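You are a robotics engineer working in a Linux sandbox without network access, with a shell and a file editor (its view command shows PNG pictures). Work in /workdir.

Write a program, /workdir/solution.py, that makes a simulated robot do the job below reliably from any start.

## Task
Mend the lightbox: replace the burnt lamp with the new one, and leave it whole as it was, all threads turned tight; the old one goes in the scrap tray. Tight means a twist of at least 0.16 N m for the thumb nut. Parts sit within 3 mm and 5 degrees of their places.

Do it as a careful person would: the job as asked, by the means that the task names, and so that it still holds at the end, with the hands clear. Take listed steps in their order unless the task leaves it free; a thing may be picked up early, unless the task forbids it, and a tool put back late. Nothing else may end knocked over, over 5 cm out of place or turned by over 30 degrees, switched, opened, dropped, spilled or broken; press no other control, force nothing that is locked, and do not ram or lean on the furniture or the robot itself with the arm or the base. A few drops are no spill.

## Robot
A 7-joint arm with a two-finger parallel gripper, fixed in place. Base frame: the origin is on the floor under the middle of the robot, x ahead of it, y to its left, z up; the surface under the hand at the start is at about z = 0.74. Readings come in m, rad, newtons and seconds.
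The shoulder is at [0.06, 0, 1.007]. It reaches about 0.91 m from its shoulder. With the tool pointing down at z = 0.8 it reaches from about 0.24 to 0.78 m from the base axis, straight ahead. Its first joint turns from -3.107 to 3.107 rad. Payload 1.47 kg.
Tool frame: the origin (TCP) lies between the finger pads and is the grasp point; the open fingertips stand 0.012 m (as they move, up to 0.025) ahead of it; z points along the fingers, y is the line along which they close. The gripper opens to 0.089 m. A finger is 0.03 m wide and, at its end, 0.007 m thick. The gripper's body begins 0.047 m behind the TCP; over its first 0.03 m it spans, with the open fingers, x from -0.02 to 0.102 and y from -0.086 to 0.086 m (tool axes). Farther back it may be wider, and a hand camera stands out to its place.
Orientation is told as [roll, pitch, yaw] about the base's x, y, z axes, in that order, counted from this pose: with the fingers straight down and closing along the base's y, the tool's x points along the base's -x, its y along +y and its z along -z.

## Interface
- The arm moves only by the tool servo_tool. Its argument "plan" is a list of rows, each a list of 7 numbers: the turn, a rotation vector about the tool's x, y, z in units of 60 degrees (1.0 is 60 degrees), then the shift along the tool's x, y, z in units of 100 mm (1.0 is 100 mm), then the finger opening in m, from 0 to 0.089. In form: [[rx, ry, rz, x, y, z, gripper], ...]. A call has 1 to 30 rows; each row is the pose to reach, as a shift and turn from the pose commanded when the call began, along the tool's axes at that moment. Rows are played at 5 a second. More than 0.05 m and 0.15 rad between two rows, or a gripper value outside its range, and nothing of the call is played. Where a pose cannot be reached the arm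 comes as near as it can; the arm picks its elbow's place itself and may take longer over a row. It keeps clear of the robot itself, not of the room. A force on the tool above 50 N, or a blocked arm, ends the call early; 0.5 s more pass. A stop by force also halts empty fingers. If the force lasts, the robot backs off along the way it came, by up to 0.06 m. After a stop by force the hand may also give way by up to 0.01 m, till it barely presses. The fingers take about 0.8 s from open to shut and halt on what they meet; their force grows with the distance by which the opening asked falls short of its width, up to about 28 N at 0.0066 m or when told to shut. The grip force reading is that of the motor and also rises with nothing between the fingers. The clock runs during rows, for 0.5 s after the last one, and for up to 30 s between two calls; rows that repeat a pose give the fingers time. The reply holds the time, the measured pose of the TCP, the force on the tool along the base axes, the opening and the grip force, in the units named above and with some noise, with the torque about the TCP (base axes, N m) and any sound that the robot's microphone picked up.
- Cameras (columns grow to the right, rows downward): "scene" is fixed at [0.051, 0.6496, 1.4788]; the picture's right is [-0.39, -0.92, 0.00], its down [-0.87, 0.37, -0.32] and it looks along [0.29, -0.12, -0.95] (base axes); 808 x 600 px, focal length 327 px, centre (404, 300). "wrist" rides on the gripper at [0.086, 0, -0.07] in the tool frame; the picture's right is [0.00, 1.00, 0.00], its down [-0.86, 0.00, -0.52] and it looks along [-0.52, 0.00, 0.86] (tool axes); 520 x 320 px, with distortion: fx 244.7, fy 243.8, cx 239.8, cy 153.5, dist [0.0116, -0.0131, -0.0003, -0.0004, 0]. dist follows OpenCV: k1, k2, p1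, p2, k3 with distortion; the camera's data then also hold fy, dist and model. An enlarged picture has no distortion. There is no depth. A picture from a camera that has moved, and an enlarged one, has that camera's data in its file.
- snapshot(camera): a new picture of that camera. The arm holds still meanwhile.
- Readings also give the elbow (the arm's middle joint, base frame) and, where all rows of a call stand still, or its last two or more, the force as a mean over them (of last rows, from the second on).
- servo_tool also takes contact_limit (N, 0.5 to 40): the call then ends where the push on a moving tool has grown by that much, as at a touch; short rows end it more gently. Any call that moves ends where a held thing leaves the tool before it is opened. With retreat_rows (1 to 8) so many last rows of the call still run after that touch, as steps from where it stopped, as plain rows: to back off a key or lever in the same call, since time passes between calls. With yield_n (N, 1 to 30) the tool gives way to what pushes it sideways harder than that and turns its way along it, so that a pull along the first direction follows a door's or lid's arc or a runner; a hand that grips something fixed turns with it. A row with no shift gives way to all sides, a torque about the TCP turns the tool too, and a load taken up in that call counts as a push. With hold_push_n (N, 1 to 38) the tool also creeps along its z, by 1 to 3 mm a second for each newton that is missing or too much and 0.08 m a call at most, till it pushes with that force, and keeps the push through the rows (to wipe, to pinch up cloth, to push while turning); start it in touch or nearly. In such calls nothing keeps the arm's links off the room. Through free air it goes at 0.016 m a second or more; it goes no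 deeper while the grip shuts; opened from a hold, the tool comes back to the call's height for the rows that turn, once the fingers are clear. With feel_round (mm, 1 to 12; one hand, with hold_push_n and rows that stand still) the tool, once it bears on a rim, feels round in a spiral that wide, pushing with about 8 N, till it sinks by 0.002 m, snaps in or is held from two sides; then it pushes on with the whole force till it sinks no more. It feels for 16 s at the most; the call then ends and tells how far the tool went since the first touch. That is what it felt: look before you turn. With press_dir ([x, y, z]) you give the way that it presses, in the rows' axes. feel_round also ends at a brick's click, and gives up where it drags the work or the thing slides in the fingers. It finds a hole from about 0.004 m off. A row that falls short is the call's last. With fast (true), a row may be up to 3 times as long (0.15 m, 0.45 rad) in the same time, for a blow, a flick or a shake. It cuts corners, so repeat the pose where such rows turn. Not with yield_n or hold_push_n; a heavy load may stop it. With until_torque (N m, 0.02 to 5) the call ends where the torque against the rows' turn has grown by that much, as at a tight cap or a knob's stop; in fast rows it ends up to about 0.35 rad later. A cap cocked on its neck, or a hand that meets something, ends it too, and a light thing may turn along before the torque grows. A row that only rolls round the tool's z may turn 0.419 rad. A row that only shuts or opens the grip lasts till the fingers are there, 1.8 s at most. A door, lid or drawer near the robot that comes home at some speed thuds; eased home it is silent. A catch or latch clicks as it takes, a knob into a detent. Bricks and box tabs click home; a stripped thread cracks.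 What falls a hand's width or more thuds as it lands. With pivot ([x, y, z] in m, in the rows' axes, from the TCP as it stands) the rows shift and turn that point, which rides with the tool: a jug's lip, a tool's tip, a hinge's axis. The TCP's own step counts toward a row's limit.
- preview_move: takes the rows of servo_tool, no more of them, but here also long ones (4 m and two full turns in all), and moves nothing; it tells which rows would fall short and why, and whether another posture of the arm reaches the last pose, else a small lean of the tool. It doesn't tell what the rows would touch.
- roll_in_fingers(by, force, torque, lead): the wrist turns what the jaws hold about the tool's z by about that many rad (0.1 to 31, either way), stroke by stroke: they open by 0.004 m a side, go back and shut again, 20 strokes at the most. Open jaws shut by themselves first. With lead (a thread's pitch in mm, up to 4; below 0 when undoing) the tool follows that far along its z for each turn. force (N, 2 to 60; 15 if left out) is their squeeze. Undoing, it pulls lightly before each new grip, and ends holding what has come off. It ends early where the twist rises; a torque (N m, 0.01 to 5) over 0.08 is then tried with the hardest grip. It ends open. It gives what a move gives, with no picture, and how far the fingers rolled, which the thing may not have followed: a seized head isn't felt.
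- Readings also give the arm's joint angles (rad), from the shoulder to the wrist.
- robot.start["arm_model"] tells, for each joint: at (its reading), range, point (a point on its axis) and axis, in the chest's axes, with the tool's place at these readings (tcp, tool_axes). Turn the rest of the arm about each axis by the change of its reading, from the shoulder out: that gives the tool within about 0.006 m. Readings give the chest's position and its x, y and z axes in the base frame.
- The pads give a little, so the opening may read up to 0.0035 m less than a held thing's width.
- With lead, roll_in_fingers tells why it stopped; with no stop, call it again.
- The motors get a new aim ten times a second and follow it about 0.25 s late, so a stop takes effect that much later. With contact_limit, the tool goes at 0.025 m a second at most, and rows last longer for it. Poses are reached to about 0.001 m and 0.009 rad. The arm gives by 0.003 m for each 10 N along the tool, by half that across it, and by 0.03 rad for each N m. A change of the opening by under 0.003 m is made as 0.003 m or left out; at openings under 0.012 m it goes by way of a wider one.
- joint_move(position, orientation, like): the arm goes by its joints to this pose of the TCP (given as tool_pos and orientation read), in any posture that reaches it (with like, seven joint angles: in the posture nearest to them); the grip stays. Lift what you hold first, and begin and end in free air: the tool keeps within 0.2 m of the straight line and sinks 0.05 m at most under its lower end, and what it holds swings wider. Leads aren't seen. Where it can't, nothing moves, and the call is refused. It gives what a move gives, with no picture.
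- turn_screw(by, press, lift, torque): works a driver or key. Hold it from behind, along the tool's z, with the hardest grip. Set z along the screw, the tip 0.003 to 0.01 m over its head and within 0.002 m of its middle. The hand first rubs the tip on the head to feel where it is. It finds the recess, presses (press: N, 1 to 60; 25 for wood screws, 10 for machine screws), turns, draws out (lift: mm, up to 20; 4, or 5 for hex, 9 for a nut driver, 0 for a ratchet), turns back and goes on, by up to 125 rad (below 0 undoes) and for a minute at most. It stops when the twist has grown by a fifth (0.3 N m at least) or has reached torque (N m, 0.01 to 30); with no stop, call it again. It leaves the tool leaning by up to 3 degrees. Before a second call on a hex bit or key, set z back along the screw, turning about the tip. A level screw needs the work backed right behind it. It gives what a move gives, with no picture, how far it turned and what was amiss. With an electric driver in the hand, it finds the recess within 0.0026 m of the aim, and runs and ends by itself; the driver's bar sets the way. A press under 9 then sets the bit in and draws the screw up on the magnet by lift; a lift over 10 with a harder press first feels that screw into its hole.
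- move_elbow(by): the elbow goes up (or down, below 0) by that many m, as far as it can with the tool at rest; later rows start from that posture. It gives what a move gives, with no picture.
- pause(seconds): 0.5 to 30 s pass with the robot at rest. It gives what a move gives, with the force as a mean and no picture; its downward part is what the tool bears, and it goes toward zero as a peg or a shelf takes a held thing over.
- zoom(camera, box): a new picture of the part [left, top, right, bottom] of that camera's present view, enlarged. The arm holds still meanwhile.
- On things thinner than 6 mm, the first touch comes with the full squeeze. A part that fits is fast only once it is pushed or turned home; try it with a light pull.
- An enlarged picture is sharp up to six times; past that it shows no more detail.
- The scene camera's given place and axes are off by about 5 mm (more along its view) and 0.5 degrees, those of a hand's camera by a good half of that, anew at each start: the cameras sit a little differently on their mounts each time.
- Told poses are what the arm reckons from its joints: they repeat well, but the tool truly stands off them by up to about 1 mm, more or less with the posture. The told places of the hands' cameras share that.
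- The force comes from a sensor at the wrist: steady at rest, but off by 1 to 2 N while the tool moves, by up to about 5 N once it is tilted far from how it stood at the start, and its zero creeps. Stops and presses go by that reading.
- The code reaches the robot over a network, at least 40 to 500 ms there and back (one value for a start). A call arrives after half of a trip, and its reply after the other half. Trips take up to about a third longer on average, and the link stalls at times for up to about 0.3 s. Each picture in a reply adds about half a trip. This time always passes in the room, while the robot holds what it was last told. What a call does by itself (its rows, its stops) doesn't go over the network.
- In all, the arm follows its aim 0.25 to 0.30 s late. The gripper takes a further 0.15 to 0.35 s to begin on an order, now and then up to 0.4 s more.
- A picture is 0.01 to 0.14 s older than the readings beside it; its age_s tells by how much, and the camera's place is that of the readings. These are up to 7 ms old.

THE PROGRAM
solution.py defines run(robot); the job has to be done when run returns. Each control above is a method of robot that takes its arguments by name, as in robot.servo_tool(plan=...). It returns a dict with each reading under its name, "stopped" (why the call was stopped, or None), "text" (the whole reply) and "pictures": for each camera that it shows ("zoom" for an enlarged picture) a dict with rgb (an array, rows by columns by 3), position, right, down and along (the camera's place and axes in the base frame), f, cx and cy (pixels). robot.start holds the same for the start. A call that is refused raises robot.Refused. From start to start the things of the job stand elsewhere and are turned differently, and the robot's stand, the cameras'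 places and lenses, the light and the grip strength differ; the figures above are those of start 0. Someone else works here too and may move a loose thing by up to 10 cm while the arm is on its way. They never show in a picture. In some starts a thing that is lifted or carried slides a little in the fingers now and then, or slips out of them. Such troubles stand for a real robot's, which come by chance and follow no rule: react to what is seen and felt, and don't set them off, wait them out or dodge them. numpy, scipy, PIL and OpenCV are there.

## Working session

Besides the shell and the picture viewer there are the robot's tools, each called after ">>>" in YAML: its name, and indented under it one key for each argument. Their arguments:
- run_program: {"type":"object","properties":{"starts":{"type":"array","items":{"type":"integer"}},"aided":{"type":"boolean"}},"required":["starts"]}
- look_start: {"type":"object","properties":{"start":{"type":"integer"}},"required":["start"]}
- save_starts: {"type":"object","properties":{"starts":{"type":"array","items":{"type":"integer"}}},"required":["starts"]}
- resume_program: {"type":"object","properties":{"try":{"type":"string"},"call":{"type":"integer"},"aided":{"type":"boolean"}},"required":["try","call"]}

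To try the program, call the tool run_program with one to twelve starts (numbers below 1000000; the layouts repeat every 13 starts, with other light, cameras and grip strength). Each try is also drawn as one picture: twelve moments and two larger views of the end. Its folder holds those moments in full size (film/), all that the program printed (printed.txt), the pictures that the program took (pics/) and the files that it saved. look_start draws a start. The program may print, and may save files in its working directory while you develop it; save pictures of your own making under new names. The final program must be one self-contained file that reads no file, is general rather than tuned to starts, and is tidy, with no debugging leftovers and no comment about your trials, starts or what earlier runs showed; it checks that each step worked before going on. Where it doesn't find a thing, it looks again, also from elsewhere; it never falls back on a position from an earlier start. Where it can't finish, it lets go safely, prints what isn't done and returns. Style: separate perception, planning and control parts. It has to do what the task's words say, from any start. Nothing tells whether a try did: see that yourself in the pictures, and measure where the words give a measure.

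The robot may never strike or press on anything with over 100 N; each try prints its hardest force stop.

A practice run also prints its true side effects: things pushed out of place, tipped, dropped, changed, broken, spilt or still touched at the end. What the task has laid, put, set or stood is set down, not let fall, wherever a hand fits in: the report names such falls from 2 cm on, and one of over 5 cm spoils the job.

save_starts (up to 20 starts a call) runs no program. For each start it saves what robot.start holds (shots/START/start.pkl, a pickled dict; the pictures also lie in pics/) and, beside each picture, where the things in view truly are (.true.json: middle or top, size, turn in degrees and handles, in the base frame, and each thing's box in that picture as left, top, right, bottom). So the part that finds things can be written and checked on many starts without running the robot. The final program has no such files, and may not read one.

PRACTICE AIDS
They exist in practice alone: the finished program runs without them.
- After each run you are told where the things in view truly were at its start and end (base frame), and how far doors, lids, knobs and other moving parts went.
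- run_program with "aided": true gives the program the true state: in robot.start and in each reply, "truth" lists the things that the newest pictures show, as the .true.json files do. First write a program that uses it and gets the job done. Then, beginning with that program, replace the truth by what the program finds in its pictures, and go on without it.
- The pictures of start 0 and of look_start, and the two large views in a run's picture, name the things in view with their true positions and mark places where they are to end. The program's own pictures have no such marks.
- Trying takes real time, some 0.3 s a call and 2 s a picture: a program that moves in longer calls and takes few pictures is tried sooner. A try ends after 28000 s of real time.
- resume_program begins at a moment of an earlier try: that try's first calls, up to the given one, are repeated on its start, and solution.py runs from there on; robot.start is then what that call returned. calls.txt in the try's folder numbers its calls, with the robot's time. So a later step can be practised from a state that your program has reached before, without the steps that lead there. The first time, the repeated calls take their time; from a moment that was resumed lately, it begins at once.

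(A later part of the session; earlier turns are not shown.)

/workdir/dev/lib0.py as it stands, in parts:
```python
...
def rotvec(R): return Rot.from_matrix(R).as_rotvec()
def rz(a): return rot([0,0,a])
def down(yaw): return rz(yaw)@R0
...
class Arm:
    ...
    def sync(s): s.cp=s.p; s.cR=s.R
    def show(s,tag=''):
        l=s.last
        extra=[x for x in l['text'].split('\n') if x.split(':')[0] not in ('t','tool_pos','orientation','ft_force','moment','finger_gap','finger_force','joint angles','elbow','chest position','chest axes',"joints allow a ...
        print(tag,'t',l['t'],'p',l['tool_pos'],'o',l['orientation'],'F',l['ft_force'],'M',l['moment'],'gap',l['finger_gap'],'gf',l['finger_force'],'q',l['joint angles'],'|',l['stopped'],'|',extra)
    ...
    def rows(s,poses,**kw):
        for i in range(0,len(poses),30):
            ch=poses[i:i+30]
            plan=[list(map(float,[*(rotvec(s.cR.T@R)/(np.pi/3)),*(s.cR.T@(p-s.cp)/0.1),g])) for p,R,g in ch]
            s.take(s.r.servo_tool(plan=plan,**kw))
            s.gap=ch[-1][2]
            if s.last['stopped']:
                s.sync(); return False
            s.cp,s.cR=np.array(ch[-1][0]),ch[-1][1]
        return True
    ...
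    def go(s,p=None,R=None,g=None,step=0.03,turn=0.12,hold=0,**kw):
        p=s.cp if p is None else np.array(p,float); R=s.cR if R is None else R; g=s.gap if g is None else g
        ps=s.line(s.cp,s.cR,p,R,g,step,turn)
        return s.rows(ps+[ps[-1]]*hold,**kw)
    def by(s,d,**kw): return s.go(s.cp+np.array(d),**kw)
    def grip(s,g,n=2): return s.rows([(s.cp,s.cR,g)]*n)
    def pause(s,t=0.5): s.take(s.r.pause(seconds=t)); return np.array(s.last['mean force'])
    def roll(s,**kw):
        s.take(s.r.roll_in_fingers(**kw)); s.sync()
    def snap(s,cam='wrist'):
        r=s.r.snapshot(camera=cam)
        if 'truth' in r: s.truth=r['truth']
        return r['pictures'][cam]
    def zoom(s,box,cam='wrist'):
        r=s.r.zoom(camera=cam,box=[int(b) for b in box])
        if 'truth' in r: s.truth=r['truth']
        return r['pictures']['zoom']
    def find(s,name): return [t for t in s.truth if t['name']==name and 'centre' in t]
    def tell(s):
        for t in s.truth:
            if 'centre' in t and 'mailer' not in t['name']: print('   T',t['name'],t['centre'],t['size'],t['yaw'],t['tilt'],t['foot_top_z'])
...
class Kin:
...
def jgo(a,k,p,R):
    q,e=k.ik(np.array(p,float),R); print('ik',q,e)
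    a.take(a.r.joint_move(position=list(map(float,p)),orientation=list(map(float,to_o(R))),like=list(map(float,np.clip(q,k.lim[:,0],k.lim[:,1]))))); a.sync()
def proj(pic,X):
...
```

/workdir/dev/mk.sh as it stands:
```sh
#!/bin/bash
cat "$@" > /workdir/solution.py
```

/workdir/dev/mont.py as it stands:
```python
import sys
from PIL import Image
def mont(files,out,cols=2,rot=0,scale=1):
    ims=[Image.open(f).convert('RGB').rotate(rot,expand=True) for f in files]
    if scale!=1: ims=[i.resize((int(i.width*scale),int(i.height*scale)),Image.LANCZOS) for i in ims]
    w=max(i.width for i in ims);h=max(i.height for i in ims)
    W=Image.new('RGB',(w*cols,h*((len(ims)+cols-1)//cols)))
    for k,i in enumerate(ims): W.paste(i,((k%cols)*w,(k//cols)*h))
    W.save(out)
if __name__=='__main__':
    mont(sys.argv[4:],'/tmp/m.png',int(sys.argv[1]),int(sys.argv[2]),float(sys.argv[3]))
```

>>> resume_program:
  try: "004_start0"
  call: 22
  aided: true

```text
start 0: the program ran to its end; ended at 203 s after 6 calls; force stops 0; side effects: lb nut0 is still touched; picture: runs/005_start0/film.png
truly, at the start (base frame, m): lightbox housing middle [0.442, 0.549, 0.768], turned -14.0 degrees; new lamp middle [0.673, 0.468, 0.75], turned -91.0 degrees; sign face middle [0.442, 0.549, 0.765], turned -14.0 degrees; face frame middle [0.442, 0.549, 0.779], turned -14.0 degrees; thumb nut middle [0.339, 0.575, 0.791], turned -14.0 degrees; thumb nut middle [0.545, 0.524, 0.791], turned -14.0 degrees; scrap tray top [0.225, 0.518, 0.744], turned 0.0 degrees; scrap tray middle [0.225, 0.518, 0.752], turned 0.0 degrees; brown mailer right inner wall middle [0.044, 0.462, 0.741], turned to 0.0 degrees (shut 90.0, open 0.0); brown mailer right wall top middle [0.01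, 0.462, 0.741], turned to 0.0 degrees (shut 90.0, open 0.0); brown mailer right outer wall middle [-0.025, 0.463, 0.741], turned to 0.0 degrees (shut 90.0, open 0.0); leaflet middle [0.39, 0.801, 0.873], turned 11.0 degrees; brown mailer right front ear middle [-0.033, 0.371, 0.741], turned to -0.0 degrees (shut 90.0, open 0.0); brown mailer right back ear middle [-0.032, 0.554, 0.741], turned to 0.0 degrees (shut 90.0, open 0.0)
truly, at the end (base frame, m): lightbox housing middle [0.441, 0.546, 0.768], turned -13.0 degrees; new lamp middle [0.673, 0.468, 0.75], turned -91.0 degrees; sign face middle [0.441, 0.546, 0.765], turned -13.0 degrees; face frame middle [0.441, 0.546, 0.779], turned -13.0 degrees; thumb nut middle [0.338, 0.57, 0.803], turned 66.0 degrees; scrap tray top [0.225, 0.518, 0.744], turned 0.0 degrees; scrap tray middle [0.225, 0.518, 0.752], turned 0.0 degrees; leaflet middle [0.39, 0.801, 0.873], turned 11.0 degrees; brown mailer right inner wall middle [0.044, 0.462, 0.741], turned to 0.0 degrees (shut 90.0, open 0.0); brown mailer right wall top middle [0.01, 0.462, 0.741], turned to 0.0 degrees (shut 90.0, open 0.0); brown mailer right back ear middle [-0.032, 0.554, 0.741], turned to 0.0 degrees (shut 90.0, open 0.0); brown mailer right outer wall middle [-0.025, 0.463, 0.741], turned to 0.0 degrees (shut 90.0, open 0.0); brown mailer right lid wing middle [-0.044, 0.648, 0.741], turned to 0.0 degrees (shut 90.0, open 0.0); brown mailer right front ear middle [-0.033, 0.371, 0.741], turned to -0.0 degrees (shut 90.0, open 0.0)
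truly, parts that move: brown mailer right inner wall turns from 90 (shut) to 0 (open) degrees: 0 at the start, 0 to 0 on the way, 0 at the end; brown mailer right wall top turns from 90 (shut) to 0 (open) degrees: 0 at the start, 0 to 0 on the way, 0 at the end; brown mailer right outer wall turns from 90 (shut) to 0 (open) degrees: 0 at the start, 0 to 0 on the way, 0 at the end; brown mailer right front ear turns from 90 (shut) to 0 (open) degrees: -0 at the start, -0 to -0 on the way, -0 at the end; brown mailer right back ear turns from 90 (shut) to 0 (open) degrees: 0 at the start, 0 to 0 on the way, 0 at the end; brown mailer right lid wing turns from 90 (shut) to 0 (open) degrees: 0 at the start, 0 to 0 on the way, 0 at the end
roll t 108.9 p [0.3377, 0.5721, 0.8127] o [-0.01, -0.002, 1.15] F [0.1, 0.3, -0.3] M [-0.06, 0.02, -0.01] gap 0.0388 gf 0.0 q [0.572, 0.908, 0.799, 1.414, -0.695, 1.11, -2.8] | None | ['mean force: [0.16, 0.15, -0.19]', 'fingers rolled: -13.963', 'strokes: 5']
[([0.338, 0.572, 0.794], 67.0), ([0.544, 0.523, 0.791], -13.0), ([0.441, 0.548, 0.768], -13.0)]
roll t 185.0 p [0.3368, 0.5694, 0.8151] o [0.007, -0.003, 1.147] F [0.2, 0.1, 0.0] M [-0.02, 0.03, 0.0] gap 0.0388 gf 0.0 q [0.552, 0.899, 0.813, 1.433, -0.682, 1.103, -2.805] | None | ['mean force: [0.31, 0.04, -0.1]', 'fingers rolled: -15.708', 'strokes: 6']
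[([0.337, 0.57, 0.797], -113.0), ([0.544, 0.523, 0.791], -13.0), ([0.441, 0.547, 0.768], -13.0)]
roll t 202.5 p [0.3381, 0.5709, 0.8211] o [0.007, -0.003, 1.145] F [0.0, 0.3, -0.3] M [-0.05, 0.0, 0.0] gap 0.026 gf 28.4 q [0.553, 0.897, 0.817, 1.417, -0.677, 1.117, -2.808] | it has come off its thread and is still held | ['fingers rolled: -3.142', 'strokes: 2', 'stopped: it has come off its thread and is still held']
[([0.338, 0.57, 0.803], 66.0), ([0.544, 0.523, 0.791], -13.0), ([0.441, 0.546, 0.768], -13.0)]
```

```bash
cd /workdir/dev; cat ../runs/005_start0/calls.txt | tail -4; cat > e1.py <<'E'
def T(a): print('  ',[(t['name'],t['centre'],t['yaw'],t['tilt']) for t in a.truth if 'centre' in t and 'mailer' not in t['name'] and 'leaf' not in t['name'] and 'tray' not in t['name']])
def run(robot):
    a=Arm(robot); k=None
    a.by([0,0,0.02],step=0.005); a.show('lift'); a.snap(); a.zoom([190,150,290,260])
    R=down(np.radians(167))
    a.go(None,R,turn=0.14); a.show()
    a.snap(); a.zoom([190,150,290,260])
    a.by([0,0,0.01])
    a.go([0.36,0.47,0.85]);
    a.go([0.36,0.47,0.78]); a.go([0.36,0.47,0.76],contact_limit=3); a.show('set')
    a.grip(0.04); a.by([0,0,0.09]); a.snap(); T(a)
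    a.go([0.338,0.57,0.86]); a.snap(); a.zoom([190,120,290,200])
    n=np.array([0.544,0.523,0.8115])
    a.go(n+[0,0,0.04]); a.go(n,hold=2); a.show()
    for i in range(4):
        a.roll(by=-31,force=20,lead=-1.0); a.show('roll'); 
        if a.last['finger_force']>3: break
    a.by([0,0,0.03],step=0.005); a.show('lift'); a.snap(); T(a)
E
./mk.sh lib0.py e1.py
```

```text
25 185.0 s roll_in_fingers
26 185.0 s snapshot
27 202.5 s roll_in_fingers
28 202.6 s snapshot
```

>>> resume_program:
  try: "005_start0"
  call: 27
  aided: true

```text
start 0: the program ran to its end; ended at 223 s after 21 calls; force stops 0; side effects: none; picture: runs/006_start0/film.png
truly, at the start (base frame, m): lightbox housing middle [0.442, 0.549, 0.768], turned -14.0 degrees; new lamp middle [0.673, 0.468, 0.75], turned -91.0 degrees; sign face middle [0.442, 0.549, 0.765], turned -14.0 degrees; face frame middle [0.442, 0.549, 0.779], turned -14.0 degrees; thumb nut middle [0.339, 0.575, 0.791], turned -14.0 degrees; thumb nut middle [0.545, 0.524, 0.791], turned -14.0 degrees; scrap tray top [0.225, 0.518, 0.744], turned 0.0 degrees; scrap tray middle [0.225, 0.518, 0.752], turned 0.0 degrees; brown mailer right inner wall middle [0.044, 0.462, 0.741], turned to 0.0 degrees (shut 90.0, open 0.0); brown mailer right wall top middle [0.01, 0.462, 0.741], turned to 0.0 degrees (shut 90.0, open 0.0); brown mailer right outer wall middle [-0.025, 0.463, 0.741], turned to 0.0 degrees (shut 90.0, open 0.0); leaflet middle [0.39, 0.801, 0.873], turned 11.0 degrees; brown mailer right front ear middle [-0.033, 0.371, 0.741], turned to -0.0 degrees (shut 90.0, open 0.0); brown mailer right back ear middle [-0.032, 0.554, 0.741], turned to 0.0 degrees (shut 90.0, open 0.0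)
truly, at the end (base frame, m): lightbox housing middle [0.445, 0.547, 0.768], turned -13.0 degrees; sign face middle [0.445, 0.547, 0.765], turned -13.0 degrees; face frame middle [0.445, 0.547, 0.779], turned -13.0 degrees; thumb nut middle [0.253, 0.523, 0.751], turned 93.0 degrees; scrap tray top [0.232, 0.518, 0.744], turned 0.0 degrees; scrap tray middle [0.232, 0.518, 0.752], turned 0.0 degrees; leaflet middle [0.39, 0.801, 0.873], turned 11.0 degrees; brown mailer right inner wall middle [0.044, 0.462, 0.741], turned to 0.0 degrees (shut 90.0, open 0.0); brown mailer right wall top middle [0.01, 0.462, 0.741], turned to 0.0 degrees (shut 90.0, open 0.0); brown mailer right back ear middle [-0.032, 0.554, 0.741], turned to 0.0 degrees (shut 90.0, open 0.0); brown mailer right outer wall middle [-0.025, 0.463, 0.741], turned to 0.0 degrees (shut 90.0, open 0.0); brown mailer right lid wing middle [-0.044, 0.648, 0.741], turned to 0.0 degrees (shut 90.0, open 0.0); brown mailer right front ear middle [-0.033, 0.371, 0.741], turned to -0.0 degrees (shut 90.0, open 0.0)
truly, parts that move: brown mailer right inner wall turns from 90 (shut) to 0 (open) degrees: 0 at the start, 0 to 0 on the way, 0 at the end; brown mailer right wall top turns from 90 (shut) to 0 (open) degrees: 0 at the start, 0 to 0 on the way, 0 at the end; brown mailer right outer wall turns from 90 (shut) to 0 (open) degrees: 0 at the start, 0 to 0 on the way, 0 at the end; brown mailer right front ear turns from 90 (shut) to 0 (open) degrees: -0 at the start, -0 to -0 on the way, -0 at the end; brown mailer right back ear turns from 90 (shut) to 0 (open) degrees: 0 at the start, 0 to 0 on the way, 0 at the end; brown mailer right lid wing turns from 90 (shut) to 0 (open) degrees: 0 at the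 start, 0 to 0 on the way, 0 at the end; brown mailer back wall turns from 90 (shut) to 0 (open) degrees: -0 at the start, -0 to -0 on the way, -0 at the end
lift t 204.1 p [0.3386, 0.5711, 0.8417] o [0.007, -0.004, 1.145] F [0.2, 0.1, -0.3] M [-0.01, 0.02, -0.01] gap 0.026 gf 27.7 q [0.55, 0.869, 0.833, 1.403, -0.658, 1.154, -2.819] | None | []
 t 206.0 p [0.3383, 0.5713, 0.8413] o [0.007, -0.002, 1.606] F [0.3, 0.1, -0.1] M [-0.03, 0.05, 0.0] gap 0.026 gf 27.9 q [0.346, 1.381, 1.56, 1.34, -1.375, 1.602, -3.06] | None | ['out of reach, approached as far as the arm can: row 4 (row 4: joint 7 at its end (1 is at the shoulder); short by 0.0 m and 0.087 rad)']
set t 210.7 p [0.2452, 0.5246, 0.7826] o [0.005, -0.005, 1.606] F [-0.1, 0.4, 0.8] M [-0.04, -0.02, 0.01] gap 0.026 gf 28.1 q [0.192, 1.445, 1.531, 1.777, -1.452, 1.499, -2.784] | stopped in row 1: the force on the tool changed by as much as was asked; the commanded pose now lies on the row's line, as far along as the tool got | ["stopped in row 1: the force on the tool changed by as much as was asked; the commanded pose now lies on the row's line, as far along as the tool got"]
   [('lightbox housing', [0.441, 0.546, 0.768], -13.0, 0), ('new lamp', [0.673, 0.468, 0.75], -91.0, 0), ('sign face', [0.441, 0.546, 0.765], -13.0, 0), ('face frame', [0.441, 0.546, 0.779], -13.0, 0), ('thumb nut', [0.253, 0.523, 0.751], 93.0, 0)]
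 t 217.7 p [0.3452, 0.5672, 0.819] o [0.007, -0.002, 1.602] F [0.1, 0.2, -0.2] M [-0.03, 0.02, 0.0] gap 0.0396 gf 0.1 q [0.346, 1.609, 1.777, 1.354, -1.646, 1.761, -3.054] | None | ['mean force: [0.18, 0.13, -0.15]']
roll t 220.4 p [0.3447, 0.5675, 0.8205] o [0.007, -0.002, 1.602] F [-0.1, 0.2, 0.1] M [-0.03, 0.01, 0.0] gap 0.0 gf 23.3 q [0.346, 1.607, 1.777, 1.354, -1.644, 1.763, -3.054] | the jaws are shut, and hold nothing | ['mean force: [0.41, -0.02, 1.07]', 'fingers rolled: 0.0', 'strokes: 0', 'stopped: the jaws are shut, and hold nothing']
lift t 222.5 p [0.3443, 0.5673, 0.8507] o [0.007, -0.002, 1.602] F [0.1, 0.2, -0.2] M [-0.03, 0.02, 0.0] gap 0.0399 gf 0.0 q [0.358, 1.552, 1.796, 1.33, -1.599, 1.792, -3.056] | None | []
   [('lightbox housing', [0.445, 0.547, 0.768], -13.0, 0), ('new lamp', [0.673, 0.468, 0.75], -91.0, 0), ('sign face', [0.445, 0.547, 0.765], -13.0, 0), ('face frame', [0.445, 0.547, 0.779], -13.0, 0), ('thumb nut', [0.253, 0.523, 0.751], 93.0, 0)]
```

```bash
cd /workdir; python3 dev/mont.py 3 180 1 $(ls runs/006_start0/pics/*.png | tail -n 9| head -6); ls runs/006_start0/pics/*.png
```

```text
runs/006_start0/pics/039_wrist.png
runs/006_start0/pics/040_zoom.png
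runs/006_start0/pics/042_wrist.png
runs/006_start0/pics/043_zoom.png
runs/006_start0/pics/051_wrist.png
runs/006_start0/pics/053_wrist.png
runs/006_start0/pics/054_zoom.png
runs/006_start0/pics/059_wrist.png
```

View /tmp/m.png

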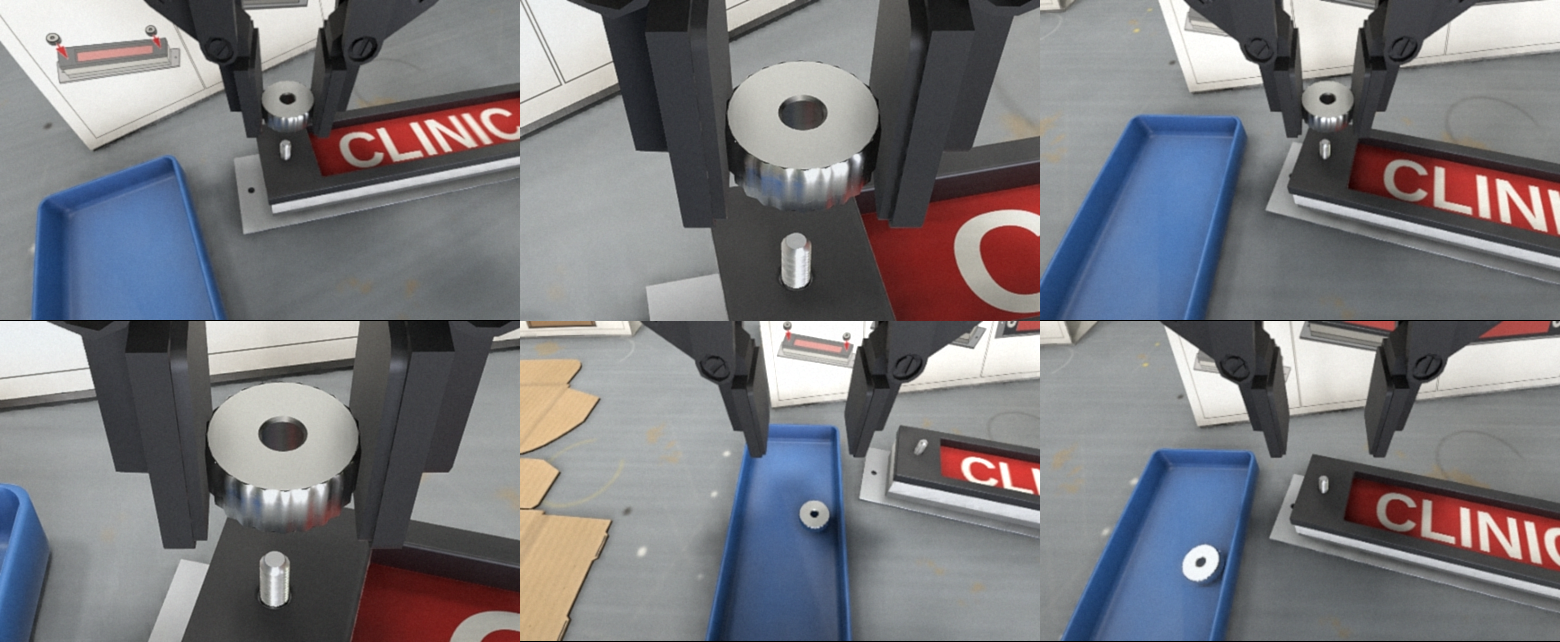

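```bash
cd /workdir/dev; python3 - <<'E'
s=open('lib0.py').read()
s=s.replace("""            if s.last['stopped']:
""","""            if 'out of reach' in s.last['text']: s.show('SHORT'); s.sync(); return False
            if s.last['stopped']:
""")
s=s.replace("k.lim[:,1]))))); a.sync()","k.lim[:,1]))))); a.cp=np.array(p,float); a.cR=R")
open('lib0.py','w').write(s)
E
cat > e1.py <<'E'
def err(a,tag,p=None,R=None):
    p=a.cp if p is None else p; R=a.cR if R is None else R
    print(tag,'t',a.last['t'],'dp mm',((a.p-p)*1000).round(1),'dr mrad',(rotvec(a.R@R.T)*1000).round(0),a.last['joint angles'],a.last['ft_force'])
def run(robot):
    a=Arm(robot); k=Kin(robot.start)
    R=down(np.pi+0.5); p=np.array([0.6,0.1,0.95])
    jgo(a,k,p,R); err(a,'jm')
    a.pause(1); err(a,'pause')
    a.by([0,0,-0.05]); err(a,'down50')
    a.pause(1); err(a,'pause')
    for i in range(5):
        a.by([0,0,-0.003],hold=1); err(a,'down3')
    for i in range(6):
        a.by([0.0004,0,0]); err(a,'x+.4')
    for i in range(6):
        a.by([0,0.0004,0]); err(a,'y+.4')
    for i in range(6):
        a.by([0,-0.0004,0]); err(a,'y-.4')
    for i in range(5):
        a.go(None,rz(0.003)@a.cR); err(a,'yaw+3')
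    for i in range(5):
        a.go(None,rz(-0.003)@a.cR); err(a,'yaw-3')
    a.by([0,0,-0.015],step=0.001); err(a,'slow down')
    a.by([0,0,0.015],step=0.001); err(a,'slow up')
    a.by([0,0,-0.015],step=0.003,contact_limit=3); err(a,'guard down')
    for i in range(3):
        a.go(None,rz(0.7)@a.cR,turn=0.4); err(a,'turn')
    for i in range(7):
        a.go(None,rz(-0.7)@a.cR,turn=0.4); err(a,'turn')
E
./mk.sh lib0.py e1.py
```

```text
(no output)
```

>>> run_program:
  starts: [1]
  aided: true

```text
start 1: the program ran to its end; ended at 57 s after 50 calls; force stops 0; side effects: none; picture: runs/007_start1/film.png
truly, at the start (base frame, m): lightbox housing middle [0.631, 0.099, 0.768], turned -20.0 degrees; new lamp middle [0.845, 0.035, 0.75], turned -155.0 degrees; sign face middle [0.631, 0.099, 0.765], turned -20.0 degrees; face frame middle [0.631, 0.099, 0.779], turned -20.0 degrees; thumb nut middle [0.532, 0.136, 0.791], turned -20.0 degrees; thumb nut middle [0.731, 0.063, 0.791], turned -20.0 degrees; scrap tray top [0.455, 0.278, 0.744], turned -45.0 degrees
truly, at the end (base frame, m): lightbox housing middle [0.631, 0.099, 0.768], turned -20.0 degrees; new lamp middle [0.845, 0.035, 0.75], turned -155.0 degrees; sign face middle [0.631, 0.099, 0.765], turned -20.0 degrees; face frame middle [0.631, 0.099, 0.779], turned -20.0 degrees; thumb nut middle [0.532, 0.136, 0.791], turned -20.0 degrees; thumb nut middle [0.731, 0.063, 0.791], turned -20.0 degrees; scrap tray top [0.455, 0.278, 0.744], turned -45.0 degrees; scrap tray middle [0.455, 0.278, 0.752], turned -45.0 degrees; leaflet middle [0.781, 0.422, 0.873], turned -60.0 degrees; brown mailer right inner wall middle [0.288, 0.367, 0.741], turned to 0.0 degrees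 (shut 90.0, open 0.0)
truly, parts that move: brown mailer right inner wall turns from 90 (shut) to 0 (open) degrees: 0 at the start, 0 to 0 on the way, 0 at the end
aw+3 t 31.9 dp mm [0.2 0.  0.1] dr mrad [-2. -1. -4.] [0.182, 0.351, 0.002, 1.827, -0.003, 0.962, -0.323] [-0.2, 0.0, 0.3]
yaw+3 t 32.8 dp mm [ 0.2 -0.1  0.1] dr mrad [-2. -1.  2.] [0.182, 0.351, 0.002, 1.827, -0.003, 0.962, -0.332] [-0.2, -0.1, 0.3]
yaw-3 t 33.6 dp mm [0.2 0.  0.1] dr mrad [-2. -1.  5.] [0.182, 0.351, 0.002, 1.827, -0.003, 0.962, -0.332] [-0.2, -0.1, 0.1]
yaw-3 t 34.4 dp mm [0.2 0.  0.1] dr mrad [-2. -1. -0.] [0.182, 0.351, 0.002, 1.827, -0.003, 0.962, -0.323] [-0.2, 0.0, 0.2]
yaw-3 t 35.2 dp mm [0.2 0.  0.2] dr mrad [-2. -1.  3.] [0.182, 0.351, 0.002, 1.827, -0.003, 0.962, -0.323] [-0.2, -0.1, 0.2]
yaw-3 t 36.1 dp mm [0.2 0.  0.2] dr mrad [-2. -1.  6.] [0.182, 0.351, 0.002, 1.827, -0.003, 0.962, -0.323] [-0.2, 0.0, 0.3]
yaw-3 t 36.9 dp mm [0.2 0.  0.2] dr mrad [-2. -1. -0.] [0.183, 0.351, 0.0, 1.827, -0.002, 0.962, -0.314] [-0.1, 0.2, 0.1]
slow down t 40.7 dp mm [ 0.  -0.2 -0.2] dr mrad [-2. -1. -0.] [0.183, 0.372, 0.0, 1.845, -0.003, 0.925, -0.314] [-0.2, -0.1, 0.2]
slow up t 44.6 dp mm [0.3 0.  0.1] dr mrad [-2. -1. -0.] [0.182, 0.351, 0.002, 1.827, -0.003, 0.962, -0.314] [0.1, 0.0, -0.1]
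guard down t 46.4 dp mm [ 0.3 -0.3  0.1] dr mrad [-3.  1. -0.] [0.182, 0.374, 0.002, 1.843, -0.003, 0.927, -0.314] [-0.1, -0.2, 0.1]
turn t 47.4 dp mm [ 0.2 -0.4  0.2] dr mrad [-3. -3.  1.] [0.086, 0.372, 0.108, 1.847, -0.052, 0.923, -0.983] [0.1, -0.1, 0.2]
turn t 48.4 dp mm [ 0.2 -0.2  0.3] dr mrad [-1. -6.  3.] [-0.01, 0.377, 0.216, 1.848, -0.101, 0.922, -1.651] [0.1, 0.0, 0.1]
turn t 49.5 dp mm [ 0.4  0.2 -0.7] dr mrad [-3. -2.  3.] [-0.106, 0.391, 0.325, 1.843, -0.157, 0.93, -2.314] [0.2, 0.0, 0.1]
turn t 50.5 dp mm [0.6 0.  0.2] dr mrad [-3.  1. -0.] [-0.014, 0.382, 0.222, 1.84, -0.105, 0.934, -1.644] [0.1, -0.1, 0.3]
turn t 51.5 dp mm [ 0.7  0.  -0.2] dr mrad [-1.  4. -6.] [0.075, 0.379, 0.12, 1.838, -0.054, 0.934, -0.976] [-0.1, 0.1, 0.0]
turn t 52.7 dp mm [ 0.7 -0.6 -0.4] dr mrad [-0.  4. -2.] [0.162, 0.375, 0.021, 1.84, -0.009, 0.93, -0.311] [-0.1, -0.5, 0.0]
turn t 53.7 dp mm [ 0.7 -0.3 -0.4] dr mrad [-3.  1. -3.] [0.255, 0.375, -0.08, 1.841, 0.031, 0.927, 0.363] [0.0, 0.0, 0.1]
turn t 54.8 dp mm [ 0.8 -0.4 -0.3] dr mrad [-1.  2. -1.] [0.344, 0.38, -0.18, 1.84, 0.082, 0.932, 1.028] [0.1, -0.1, 0.1]
turn t 55.8 dp mm [ 0.7 -0.1  0.2] dr mrad [ 2.  1. -4.] [0.433, 0.387, -0.281, 1.838, 0.134, 0.935, 1.695] [0.0, -0.1, 0.2]
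turn t 56.8 dp mm [ 0.7  0.  -0.6] dr mrad [ 3.  0. -6.] [0.525, 0.4, -0.387, 1.84, 0.188, 0.935, 2.36] [0.2, -0.2, 0.3]
```

```bash
cd /workdir; cat runs/007*/printed.txt | cut -c1-170
```

```text
ik [ 0.1831  0.2777  0.      1.7385 -0.      1.1255 -0.317 ] 6.287706498307658e-07
jm t 4.1 dp mm [ 0.2  0.7 -0.3] dr mrad [-2. -1.  1.] [0.187, 0.279, -0.003, 1.738, -0.002, 1.124, -0.316] [0.2, -0.2, 0.2]
pause t 5.6 dp mm [ 0.2  0.2 -0.1] dr mrad [-2. -1. -0.] [0.187, 0.278, -0.003, 1.738, -0.002, 1.124, -0.314] [0.1, 0.0, 0.2]
down50 t 6.7 dp mm [0.1 0.  0.6] dr mrad [-2. -1. -0.] [0.185, 0.325, 0.0, 1.819, -0.002, 0.997, -0.314] [0.3, -0.1, 0.4]
pause t 8.2 dp mm [-0.2  0.   0.2] dr mrad [-2. -1. -0.] [0.185, 0.325, -0.002, 1.82, -0.002, 0.997, -0.314] [0.2, 0.2, 0.1]
down3 t 9.3 dp mm [0.  0.1 0.2] dr mrad [-2. -1. -0.] [0.185, 0.328, 0.0, 1.824, -0.002, 0.99, -0.314] [-0.1, 0.1, 0.2]
down3 t 10.3 dp mm [-0.2 -0.3  0. ] dr mrad [-2. -1. -0.] [0.185, 0.333, 0.0, 1.827, -0.002, 0.981, -0.314] [-0.1, -0.1, 0.1]
down3 t 11.3 dp mm [ 0.2 -0.1 -0.1] dr mrad [-2. -1. -0.] [0.185, 0.337, 0.0, 1.831, -0.002, 0.974, -0.314] [-0.1, 0.1, 0.1]
down3 t 12.3 dp mm [0. 0. 0.] dr mrad [-2. -1. -0.] [0.185, 0.34, 0.0, 1.834, -0.002, 0.965, -0.314] [0.0, -0.1, 0.2]
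down3 t 13.4 dp mm [ 0.4  0.2 -0.1] dr mrad [-2. -1. -0.] [0.183, 0.346, 0.0, 1.838, -0.002, 0.958, -0.314] [-0.1, -0.1, 0.2]
x+.4 t 14.2 dp mm [0.  0.2 0.2] dr mrad [-2. -1. -0.] [0.183, 0.344, 0.0, 1.838, -0.002, 0.958, -0.314] [-0.1, -0.1, 0.2]
x+.4 t 15.0 dp mm [0.4 0.4 0.3] dr mrad [-2. -1. -0.] [0.185, 0.347, 0.0, 1.833, -0.002, 0.96, -0.314] [-0.1, -0.2, 0.1]
x+.4 t 15.9 dp mm [-0.2  0.4  0.2] dr mrad [-2. -1. -0.] [0.185, 0.347, 0.0, 1.833, -0.002, 0.96, -0.314] [-0.1, 0.0, 0.1]
x+.4 t 16.7 dp mm [-0.5  0.4  0.2] dr mrad [-2. -1. -0.] [0.185, 0.347, 0.0, 1.833, -0.002, 0.96, -0.314] [-0.1, -0.1, 0.2]
x+.4 t 17.6 dp mm [ 0.5 -0.3  0.4] dr mrad [-2. -1. -0.] [0.183, 0.351, 0.0, 1.827, -0.002, 0.962, -0.316] [-0.1, -0.3, 0.1]
x+.4 t 18.5 dp mm [ 0.  -0.2  0.2] dr mrad [-2. -1. -0.] [0.183, 0.351, 0.0, 1.827, -0.002, 0.962, -0.316] [-0.1, 0.0, -0.2]
y+.4 t 19.5 dp mm [ 0.  -0.5  0.2] dr mrad [-2. -1. -0.] [0.183, 0.351, 0.0, 1.827, -0.002, 0.962, -0.316] [-0.3, -0.4, 0.0]
y+.4 t 20.3 dp mm [0.6 0.6 0.1] dr mrad [-2. -1. -0.] [0.185, 0.354, 0.0, 1.824, -0.002, 0.963, -0.312] [-0.2, -0.1, 0.1]
y+.4 t 21.1 dp mm [0.6 0.1 0. ] dr mrad [-2. -1. -0.] [0.185, 0.354, 0.0, 1.824, -0.002, 0.963, -0.312] [-0.1, 0.0, 0.2]
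y+.4 t 22.0 dp mm [0.2 0.6 0.2] dr mrad [-2. -1. -0.] [0.187, 0.353, 0.0, 1.826, -0.003, 0.963, -0.311] [0.0, -0.2, 0.2]
y+.4 t 22.8 dp mm [0.2 0.  0.3] dr mrad [-2. -1. -0.] [0.187, 0.353, 0.0, 1.826, -0.003, 0.963, -0.311] [0.0, -0.2, 0.2]
y+.4 t 23.6 dp mm [-0.4  0.7  0.2] dr mrad [-2. -1. -0.] [0.187, 0.353, 0.002, 1.826, -0.003, 0.963, -0.309] [-0.2, -0.2, 0.2]
y-.4 t 24.5 dp mm [0.1 0.2 0.1] dr mrad [-2. -1. -0.] [0.187, 0.353, 0.0, 1.826, -0.003, 0.963, -0.311] [-0.1, -0.2, 0.1]
y-.4 t 25.3 dp mm [0.1 0.7 0. ] dr mrad [-2. -1. -0.] [0.187, 0.353, 0.0, 1.826, -0.003, 0.963, -0.311] [0.1, -0.2, 0.3]
y-.4 t 26.1 dp mm [0.7 0.2 0.2] dr mrad [-2. -1. -0.] [0.185, 0.354, 0.0, 1.824, -0.002, 0.963, -0.312] [-0.3, -0.1, 0.3]
y-.4 t 26.9 dp mm [0.7 0.8 0.1] dr mrad [-2. -1. -0.] [0.185, 0.354, 0.0, 1.824, -0.002, 0.963, -0.312] [-0.1, -0.2, 0.1]
y-.4 t 27.8 dp mm [0.7 1.2 0.1] dr mrad [-2. -1. -0.] [0.185, 0.354, 0.0, 1.824, -0.002, 0.963, -0.312] [0.0, -0.1, 0.1]
y-.4 t 28.6 dp mm [ 0.1 -0.1  0.1] dr mrad [-2. -1. -0.] [0.183, 0.351, 0.0, 1.827, -0.002, 0.962, -0.314] [0.1, 0.0, 0.2]
yaw+3 t 29.4 dp mm [0.2 0.  0.2] dr mrad [-2. -1. -3.] [0.183, 0.351, 0.0, 1.827, -0.002, 0.962, -0.314] [-0.2, -0.2, 0.1]
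yaw+3 t 30.3 dp mm [ 0.2 -0.1  0.2] dr mrad [-2. -1.  2.] [0.182, 0.351, 0.002, 1.827, -0.003, 0.962, -0.323] [0.0, 0.0, 0.3]
yaw+3 t 31.1 dp mm [0.2 0.  0.1] dr mrad [-2. -1. -1.] [0.182, 0.351, 0.002, 1.827, -0.003, 0.962, -0.323] [0.0, 0.0, 0.2]
yaw+3 t 31.9 dp mm [0.2 0.  0.1] dr mrad [-2. -1. -4.] [0.182, 0.351, 0.002, 1.827, -0.003, 0.962, -0.323] [-0.2, 0.0, 0.3]
yaw+3 t 32.8 dp mm [ 0.2 -0.1  0.1] dr mrad [-2. -1.  2.] [0.182, 0.351, 0.002, 1.827, -0.003, 0.962, -0.332] [-0.2, -0.1, 0.3]
yaw-3 t 33.6 dp mm [0.2 0.  0.1] dr mrad [-2. -1.  5.] [0.182, 0.351, 0.002, 1.827, -0.003, 0.962, -0.332] [-0.2, -0.1, 0.1]
yaw-3 t 34.4 dp mm [0.2 0.  0.1] dr mrad [-2. -1. -0.] [0.182, 0.351, 0.002, 1.827, -0.003, 0.962, -0.323] [-0.2, 0.0, 0.2]
yaw-3 t 35.2 dp mm [0.2 0.  0.2] dr mrad [-2. -1.  3.] [0.182, 0.351, 0.002, 1.827, -0.003, 0.962, -0.323] [-0.2, -0.1, 0.2]
yaw-3 t 36.1 dp mm [0.2 0.  0.2] dr mrad [-2. -1.  6.] [0.182, 0.351, 0.002, 1.827, -0.003, 0.962, -0.323] [-0.2, 0.0, 0.3]
yaw-3 t 36.9 dp mm [0.2 0.  0.2] dr mrad [-2. -1. -0.] [0.183, 0.351, 0.0, 1.827, -0.002, 0.962, -0.314] [-0.1, 0.2, 0.1]
slow down t 40.7 dp mm [ 0.  -0.2 -0.2] dr mrad [-2. -1. -0.] [0.183, 0.372, 0.0, 1.845, -0.003, 0.925, -0.314] [-0.2, -0.1, 0.2]
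slow up t 44.6 dp mm [0.3 0.  0.1] dr mrad [-2. -1. -0.] [0.182, 0.351, 0.002, 1.827, -0.003, 0.962, -0.314] [0.1, 0.0, -0.1]
guard down t 46.4 dp mm [ 0.3 -0.3  0.1] dr mrad [-3.  1. -0.] [0.182, 0.374, 0.002, 1.843, -0.003, 0.927, -0.314] [-0.1, -0.2, 0.1]
turn t 47.4 dp mm [ 0.2 -0.4  0.2] dr mrad [-3. -3.  1.] [0.086, 0.372, 0.108, 1.847, -0.052, 0.923, -0.983] [0.1, -0.1, 0.2]
turn t 48.4 dp mm [ 0.2 -0.2  0.3] dr mrad [-1. -6.  3.] [-0.01, 0.377, 0.216, 1.848, -0.101, 0.922, -1.651] [0.1, 0.0, 0.1]
turn t 49.5 dp mm [ 0.4  0.2 -0.7] dr mrad [-3. -2.  3.] [-0.106, 0.391, 0.325, 1.843, -0.157, 0.93, -2.314] [0.2, 0.0, 0.1]
turn t 50.5 dp mm [0.6 0.  0.2] dr mrad [-3.  1. -0.] [-0.014, 0.382, 0.222, 1.84, -0.105, 0.934, -1.644] [0.1, -0.1, 0.3]
turn t 51.5 dp mm [ 0.7  0.  -0.2] dr mrad [-1.  4. -6.] [0.075, 0.379, 0.12, 1.838, -0.054, 0.934, -0.976] [-0.1, 0.1, 0.0]
turn t 52.7 dp mm [ 0.7 -0.6 -0.4] dr mrad [-0.  4. -2.] [0.162, 0.375, 0.021, 1.84, -0.009, 0.93, -0.311] [-0.1, -0.5, 0.0]
turn t 53.7 dp mm [ 0.7 -0.3 -0.4] dr mrad [-3.  1. -3.] [0.255, 0.375, -0.08, 1.841, 0.031, 0.927, 0.363] [0.0, 0.0, 0.1]
turn t 54.8 dp mm [ 0.8 -0.4 -0.3] dr mrad [-1.  2. -1.] [0.344, 0.38, -0.18, 1.84, 0.082, 0.932, 1.028] [0.1, -0.1, 0.1]
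turn t 55.8 dp mm [ 0.7 -0.1  0.2] dr mrad [ 2.  1. -4.] [0.433, 0.387, -0.281, 1.838, 0.134, 0.935, 1.695] [0.0, -0.1, 0.2]
turn t 56.8 dp mm [ 0.7  0.  -0.6] dr mrad [ 3.  0. -6.] [0.525, 0.4, -0.387, 1.84, 0.188, 0.935, 2.36] [0.2, -0.2, 0.3]
```

```bash
cd /workdir/dev; cat >> lib0.py <<'E'
def wrap(x): return (x+np.pi)%(2*np.pi)-np.pi
def az(p): return np.arctan2(p[1],p[0]-0.06)
def near_yaw(yaw,p):
    y0=az(p)+np.pi
    return y0+wrap(2*(yaw-y0))/2
def yaw_of(R): return np.arctan2(-R[1,0],-R[0,0])
def T(a,tag=''): print('  T',tag,[(t['name'],t['centre'],t['yaw'],t['tilt']) for t in a.truth if 'centre' in t and 'mailer' not in t['name'] and 'leaf' not in t['name'] and 'tray' not in t['name']])
def brief(a,tag):
    l=a.last; print(tag,l['t'],l['tool_pos'],l['orientation'],'F',l.get('mean force',l['ft_force']),'M',l['moment'],'gap',l['finger_gap'],l['finger_force'],(l['stopped'] or '')[:60],[x for x in l['text'].split('\n') if x.split(':')[0] in ('sound','heard','fingers rolled','strokes','stopped','twist')] )
def turn_to(a,yaw,p=None,g=None,**kw):
    p=a.cp if p is None else np.array(p,float); g=a.gap if g is None else g
    y0=yaw_of(a.cR); y0=az(a.cp)+np.pi+wrap(y0-az(a.cp)-np.pi)
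    yaw=az(p)+np.pi+wrap(yaw-az(p)-np.pi)
    n=max(1,int(np.ceil(max(abs(yaw-y0)/0.13,np.linalg.norm(p-a.cp)/0.03))))
    return a.rows([(a.cp+(p-a.cp)*i/n,down(y0+(yaw-y0)*i/n),g) for i in range(1,n+1)],**kw)
E
cat > e1.py <<'E'
def undo(a,n,z0):
    y0=az(n)+np.pi-1.57
    p=np.array([n[0],n[1],z0])
    turn_to(a,y0,p+[0,0,0.04],0.04); a.go(p)
    for i in range(16):
        rows=[(p.copy(),down(y0),0.0)]
        for j in range(1,9): rows.append((p+[0,0,0.0005*j/8],down(y0+np.pi*j/8),0.0))
        p=p+[0,0,0.0005]
        if i>=10:
            rows+=[(p+[0,0,0.002],down(y0+np.pi),0.0)]*4
            a.rows(rows); brief(a,'pull%d'%i)
            if a.last['mean force'][2]>-1.2: return
            rows=[(p,down(y0+np.pi),0.0)]
        rows.append((p,down(y0+np.pi),0.036))
        for j in range(1,9): rows.append((p,down(y0+np.pi*(8-j)/8),0.036))
        a.rows(rows); brief(a,'st%d'%i)
def setdown(a,p,yaw,zc,g):
    turn_to(a,yaw,[p[0],p[1],a.cp[2]]); a.go([p[0],p[1],zc+0.008]); a.by([0,0,-0.016],step=0.002,contact_limit=2); brief(a,'set')
    a.grip(g,1); a.go([p[0],p[1],0.87]); a.snap(); T(a)
def run(robot):
    a=Arm(robot); k=Kin(robot.start)
    box=a.find('lightbox housing')[0]; c=np.array(box['centre']); yaw=np.radians(box['yaw'])
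    nuts=[np.array(t['centre']) for t in a.find('thumb nut')]
    jgo(a,k,[c[0]-0.1,c[1],0.93],down(az(c)+np.pi))
    for n,spot in zip(nuts,[(0.60,0.03),(0.55,-0.02)]):
        undo(a,n,0.8115)
        a.by([0,0,0.03],step=0.005); brief(a,'lift'); a.snap(); T(a)
        setdown(a,spot,az(spot)+np.pi,0.7675,0.04)
    box=a.find('lightbox housing')[0]; c=np.array(box['centre']); yaw=np.radians(box['yaw'])
    y=near_yaw(yaw,c)
    turn_to(a,y,[c[0],c[1],0.90],0.075); a.snap(); T(a)
    a.go([c[0],c[1],0.7985]); brief(a,'at frame'); a.snap()
    a.grip(0.0); brief(a,'grip'); a.snap()
    a.by([0,0,0.005],step=0.002,hold=3); brief(a,'lift5')
    a.by([0,0,0.035],step=0.004,hold=3); brief(a,'lift'); a.snap(); T(a)
    setdown(a,(0.46,0.12),y,0.7645,0.075)
    turn_to(a,y,[c[0],c[1],0.90],0.075); a.snap(); T(a)
    a.go([c[0],c[1],0.782]); brief(a,'at face'); a.snap()
    a.grip(0.0); brief(a,'grip'); a.snap()
    a.by([0,0,0.005],step=0.002,hold=3); brief(a,'lift5')
    a.by([0,0,0.055],step=0.004,hold=3); brief(a,'lift'); a.snap(); T(a)
    setdown(a,(0.545,0.17),y,0.766,0.075)
    turn_to(a,y,[c[0],c[1],0.90],0.075); a.snap(); T(a); a.tell()
    turn_to(a,az(c)+np.pi,[c[0],c[1],0.86],0.089); a.snap(); a.zoom([140,50,340,180])
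E
./mk.sh lib0.py e1.py
```

```text
(no output)
```

>>> run_program:
  starts: [3]
  aided: true

```text
start 3: the program ran to its end; ended at 227 s after 86 calls; force stops 0; side effects: none; picture: runs/008_start3/film.png
truly, at the start (base frame, m): lightbox housing middle [0.643, 0.233, 0.768], turned -81.0 degrees; new lamp middle [0.722, 0.03, 0.75], turned -154.0 degrees; sign face middle [0.643, 0.233, 0.765], turned -81.0 degrees; face frame middle [0.643, 0.233, 0.779], turned -81.0 degrees; thumb nut middle [0.626, 0.337, 0.791], turned -81.0 degrees; thumb nut middle [0.66, 0.128, 0.791], turned -81.0 degrees; scrap tray top [0.384, 0.349, 0.744], turned -45.0 degrees; scrap tray middle [0.384, 0.349, 0.752], turned -45.0 degrees
truly, at the end (base frame, m): lightbox housing middle [0.643, 0.233, 0.768], turned -81.0 degrees; new lamp middle [0.722, 0.03, 0.75], turned -154.0 degrees; sign face middle [0.545, 0.169, 0.749], turned -81.0 degrees; face frame middle [0.46, 0.121, 0.745], turned -81.0 degrees; thumb nut middle [0.6, 0.031, 0.747], turned -13.0 degrees; thumb nut middle [0.549, -0.019, 0.747], turned -16.0 degrees; burnt lamp middle [0.643, 0.233, 0.754], turned -81.0 degrees; scrap tray top [0.384, 0.349, 0.744], turned -45.0 degrees; leaflet middle [0.815, 0.447, 0.873], turned -34.0 degrees; scrap tray middle [0.384, 0.349, 0.752], turned -45.0 degrees
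, -81.0, 0), ('thumb nut', [0.6, 0.031, 0.747], -13.0, 0), ('thumb nut', [0.549, -0.019, 0.747], -16.0, 0)]
at face 204.3 [0.6426, 0.2334, 0.7826] [0.007, -0.003, -1.408] F [-0.3, -0.5, 0.0] M [0.07, -0.03, 0.01] gap 0.0752 0.0  []
grip 206.8 [0.6426, 0.2334, 0.7826] [0.007, -0.001, -1.41] F [0.05, -0.42, 0.2] M [0.06, -0.02, -0.01] gap 0.0519 27.8  []
lift5 208.9 [0.6422, 0.2335, 0.7869] [0.007, -0.001, -1.41] F [-0.1, -0.5, -1.27] M [0.07, -0.01, -0.01] gap 0.0519 27.9  []
lift 213.1 [0.6423, 0.2334, 0.8424] [0.007, -0.001, -1.41] F [0.23, -0.34, -1.12] M [0.04, 0.04, 0.0] gap 0.0519 27.8  []
  T  [('lightbox housing', [0.643, 0.233, 0.768], -81.0, 0), ('new lamp', [0.722, 0.03, 0.75], -154.0, 0), ('sign face', [0.642, 0.233, 0.824], -81.0, 0), ('face frame', [0.46, 0.121, 0.745], -81.0, 0), ('thumb nut', [0.6, 0.031, 0.747], -13.0, 0), ('thumb nut', [0.549, -0.019, 0.747], -16.0, 0)]
set 218.0 [0.5451, 0.1699, 0.7669] [0.004, -0.002, -1.411] F [-0.5, -0.4, -0.2] M [-0.08, -0.07, -0.02] gap 0.0519 28.2 stopped in row 6: the force on the tool changed by as much a []
  T  [('lightbox housing', [0.643, 0.233, 0.768], -81.0, 0), ('new lamp', [0.722, 0.03, 0.75], -154.0, 0), ('sign face', [0.545, 0.169, 0.749], -81.0, 0), ('face frame', [0.46, 0.121, 0.745], -81.0, 0), ('thumb nut', [0.6, 0.031, 0.747], -13.0, 0), ('thumb nut', [0.549, -0.019, 0.747], -16.0, 0), ('burnt lamp', [0.643, 0.233, 0.754], -81.0, 0)]
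  T  [('lightbox housing', [0.643, 0.233, 0.768], -81.0, 0), ('new lamp', [0.722, 0.03, 0.75], -154.0, 0), ('sign face', [0.545, 0.169, 0.749], -81.0, 0), ('face frame', [0.46, 0.121, 0.745], -81.0, 0), ('thumb nut', [0.6, 0.031, 0.747], -13.0, 0), ('thumb nut', [0.549, -0.019, 0.747], -16.0, 0), ('burnt lamp', [0.643, 0.233, 0.754], -81.0, 0)]
   T lightbox housing [0.643, 0.233, 0.768] [0.284, 0.064, 0.056] -81.0 0 [0.74, 0.796]
   T new lamp [0.722, 0.03, 0.75] [0.15, 0.018, 0.02] -154.0 0 [0.74, 0.76]
   T sign face [0.545, 0.169, 0.749] [0.24, 0.052, 0.018] -81.0 0 [0.74, 0.758]
   T face frame [0.46, 0.121, 0.745] [0.244, 0.056, 0.01] -81.0 0 [0.74, 0.75]
   T thumb nut [0.6, 0.031, 0.747] [0.026, 0.026, 0.014] -13.0 0 [0.74, 0.754]
   T thumb nut [0.549, -0.019, 0.747] [0.026, 0.026, 0.014] -16.0 0 [0.74, 0.754]
   T burnt lamp [0.643, 0.233, 0.754] [0.15, 0.018, 0.02] -81.0 0 [0.744, 0.764]
   T leaflet [0.815, 0.447, 0.873] [0.42, 0.193, 0.265] -34.0 0 [0.74, 1.005]
   T scrap tray [0.384, 0.349, 0.752] [0.09, 0.2, 0.025] -45.0 0 [0.74, 0.765]
```

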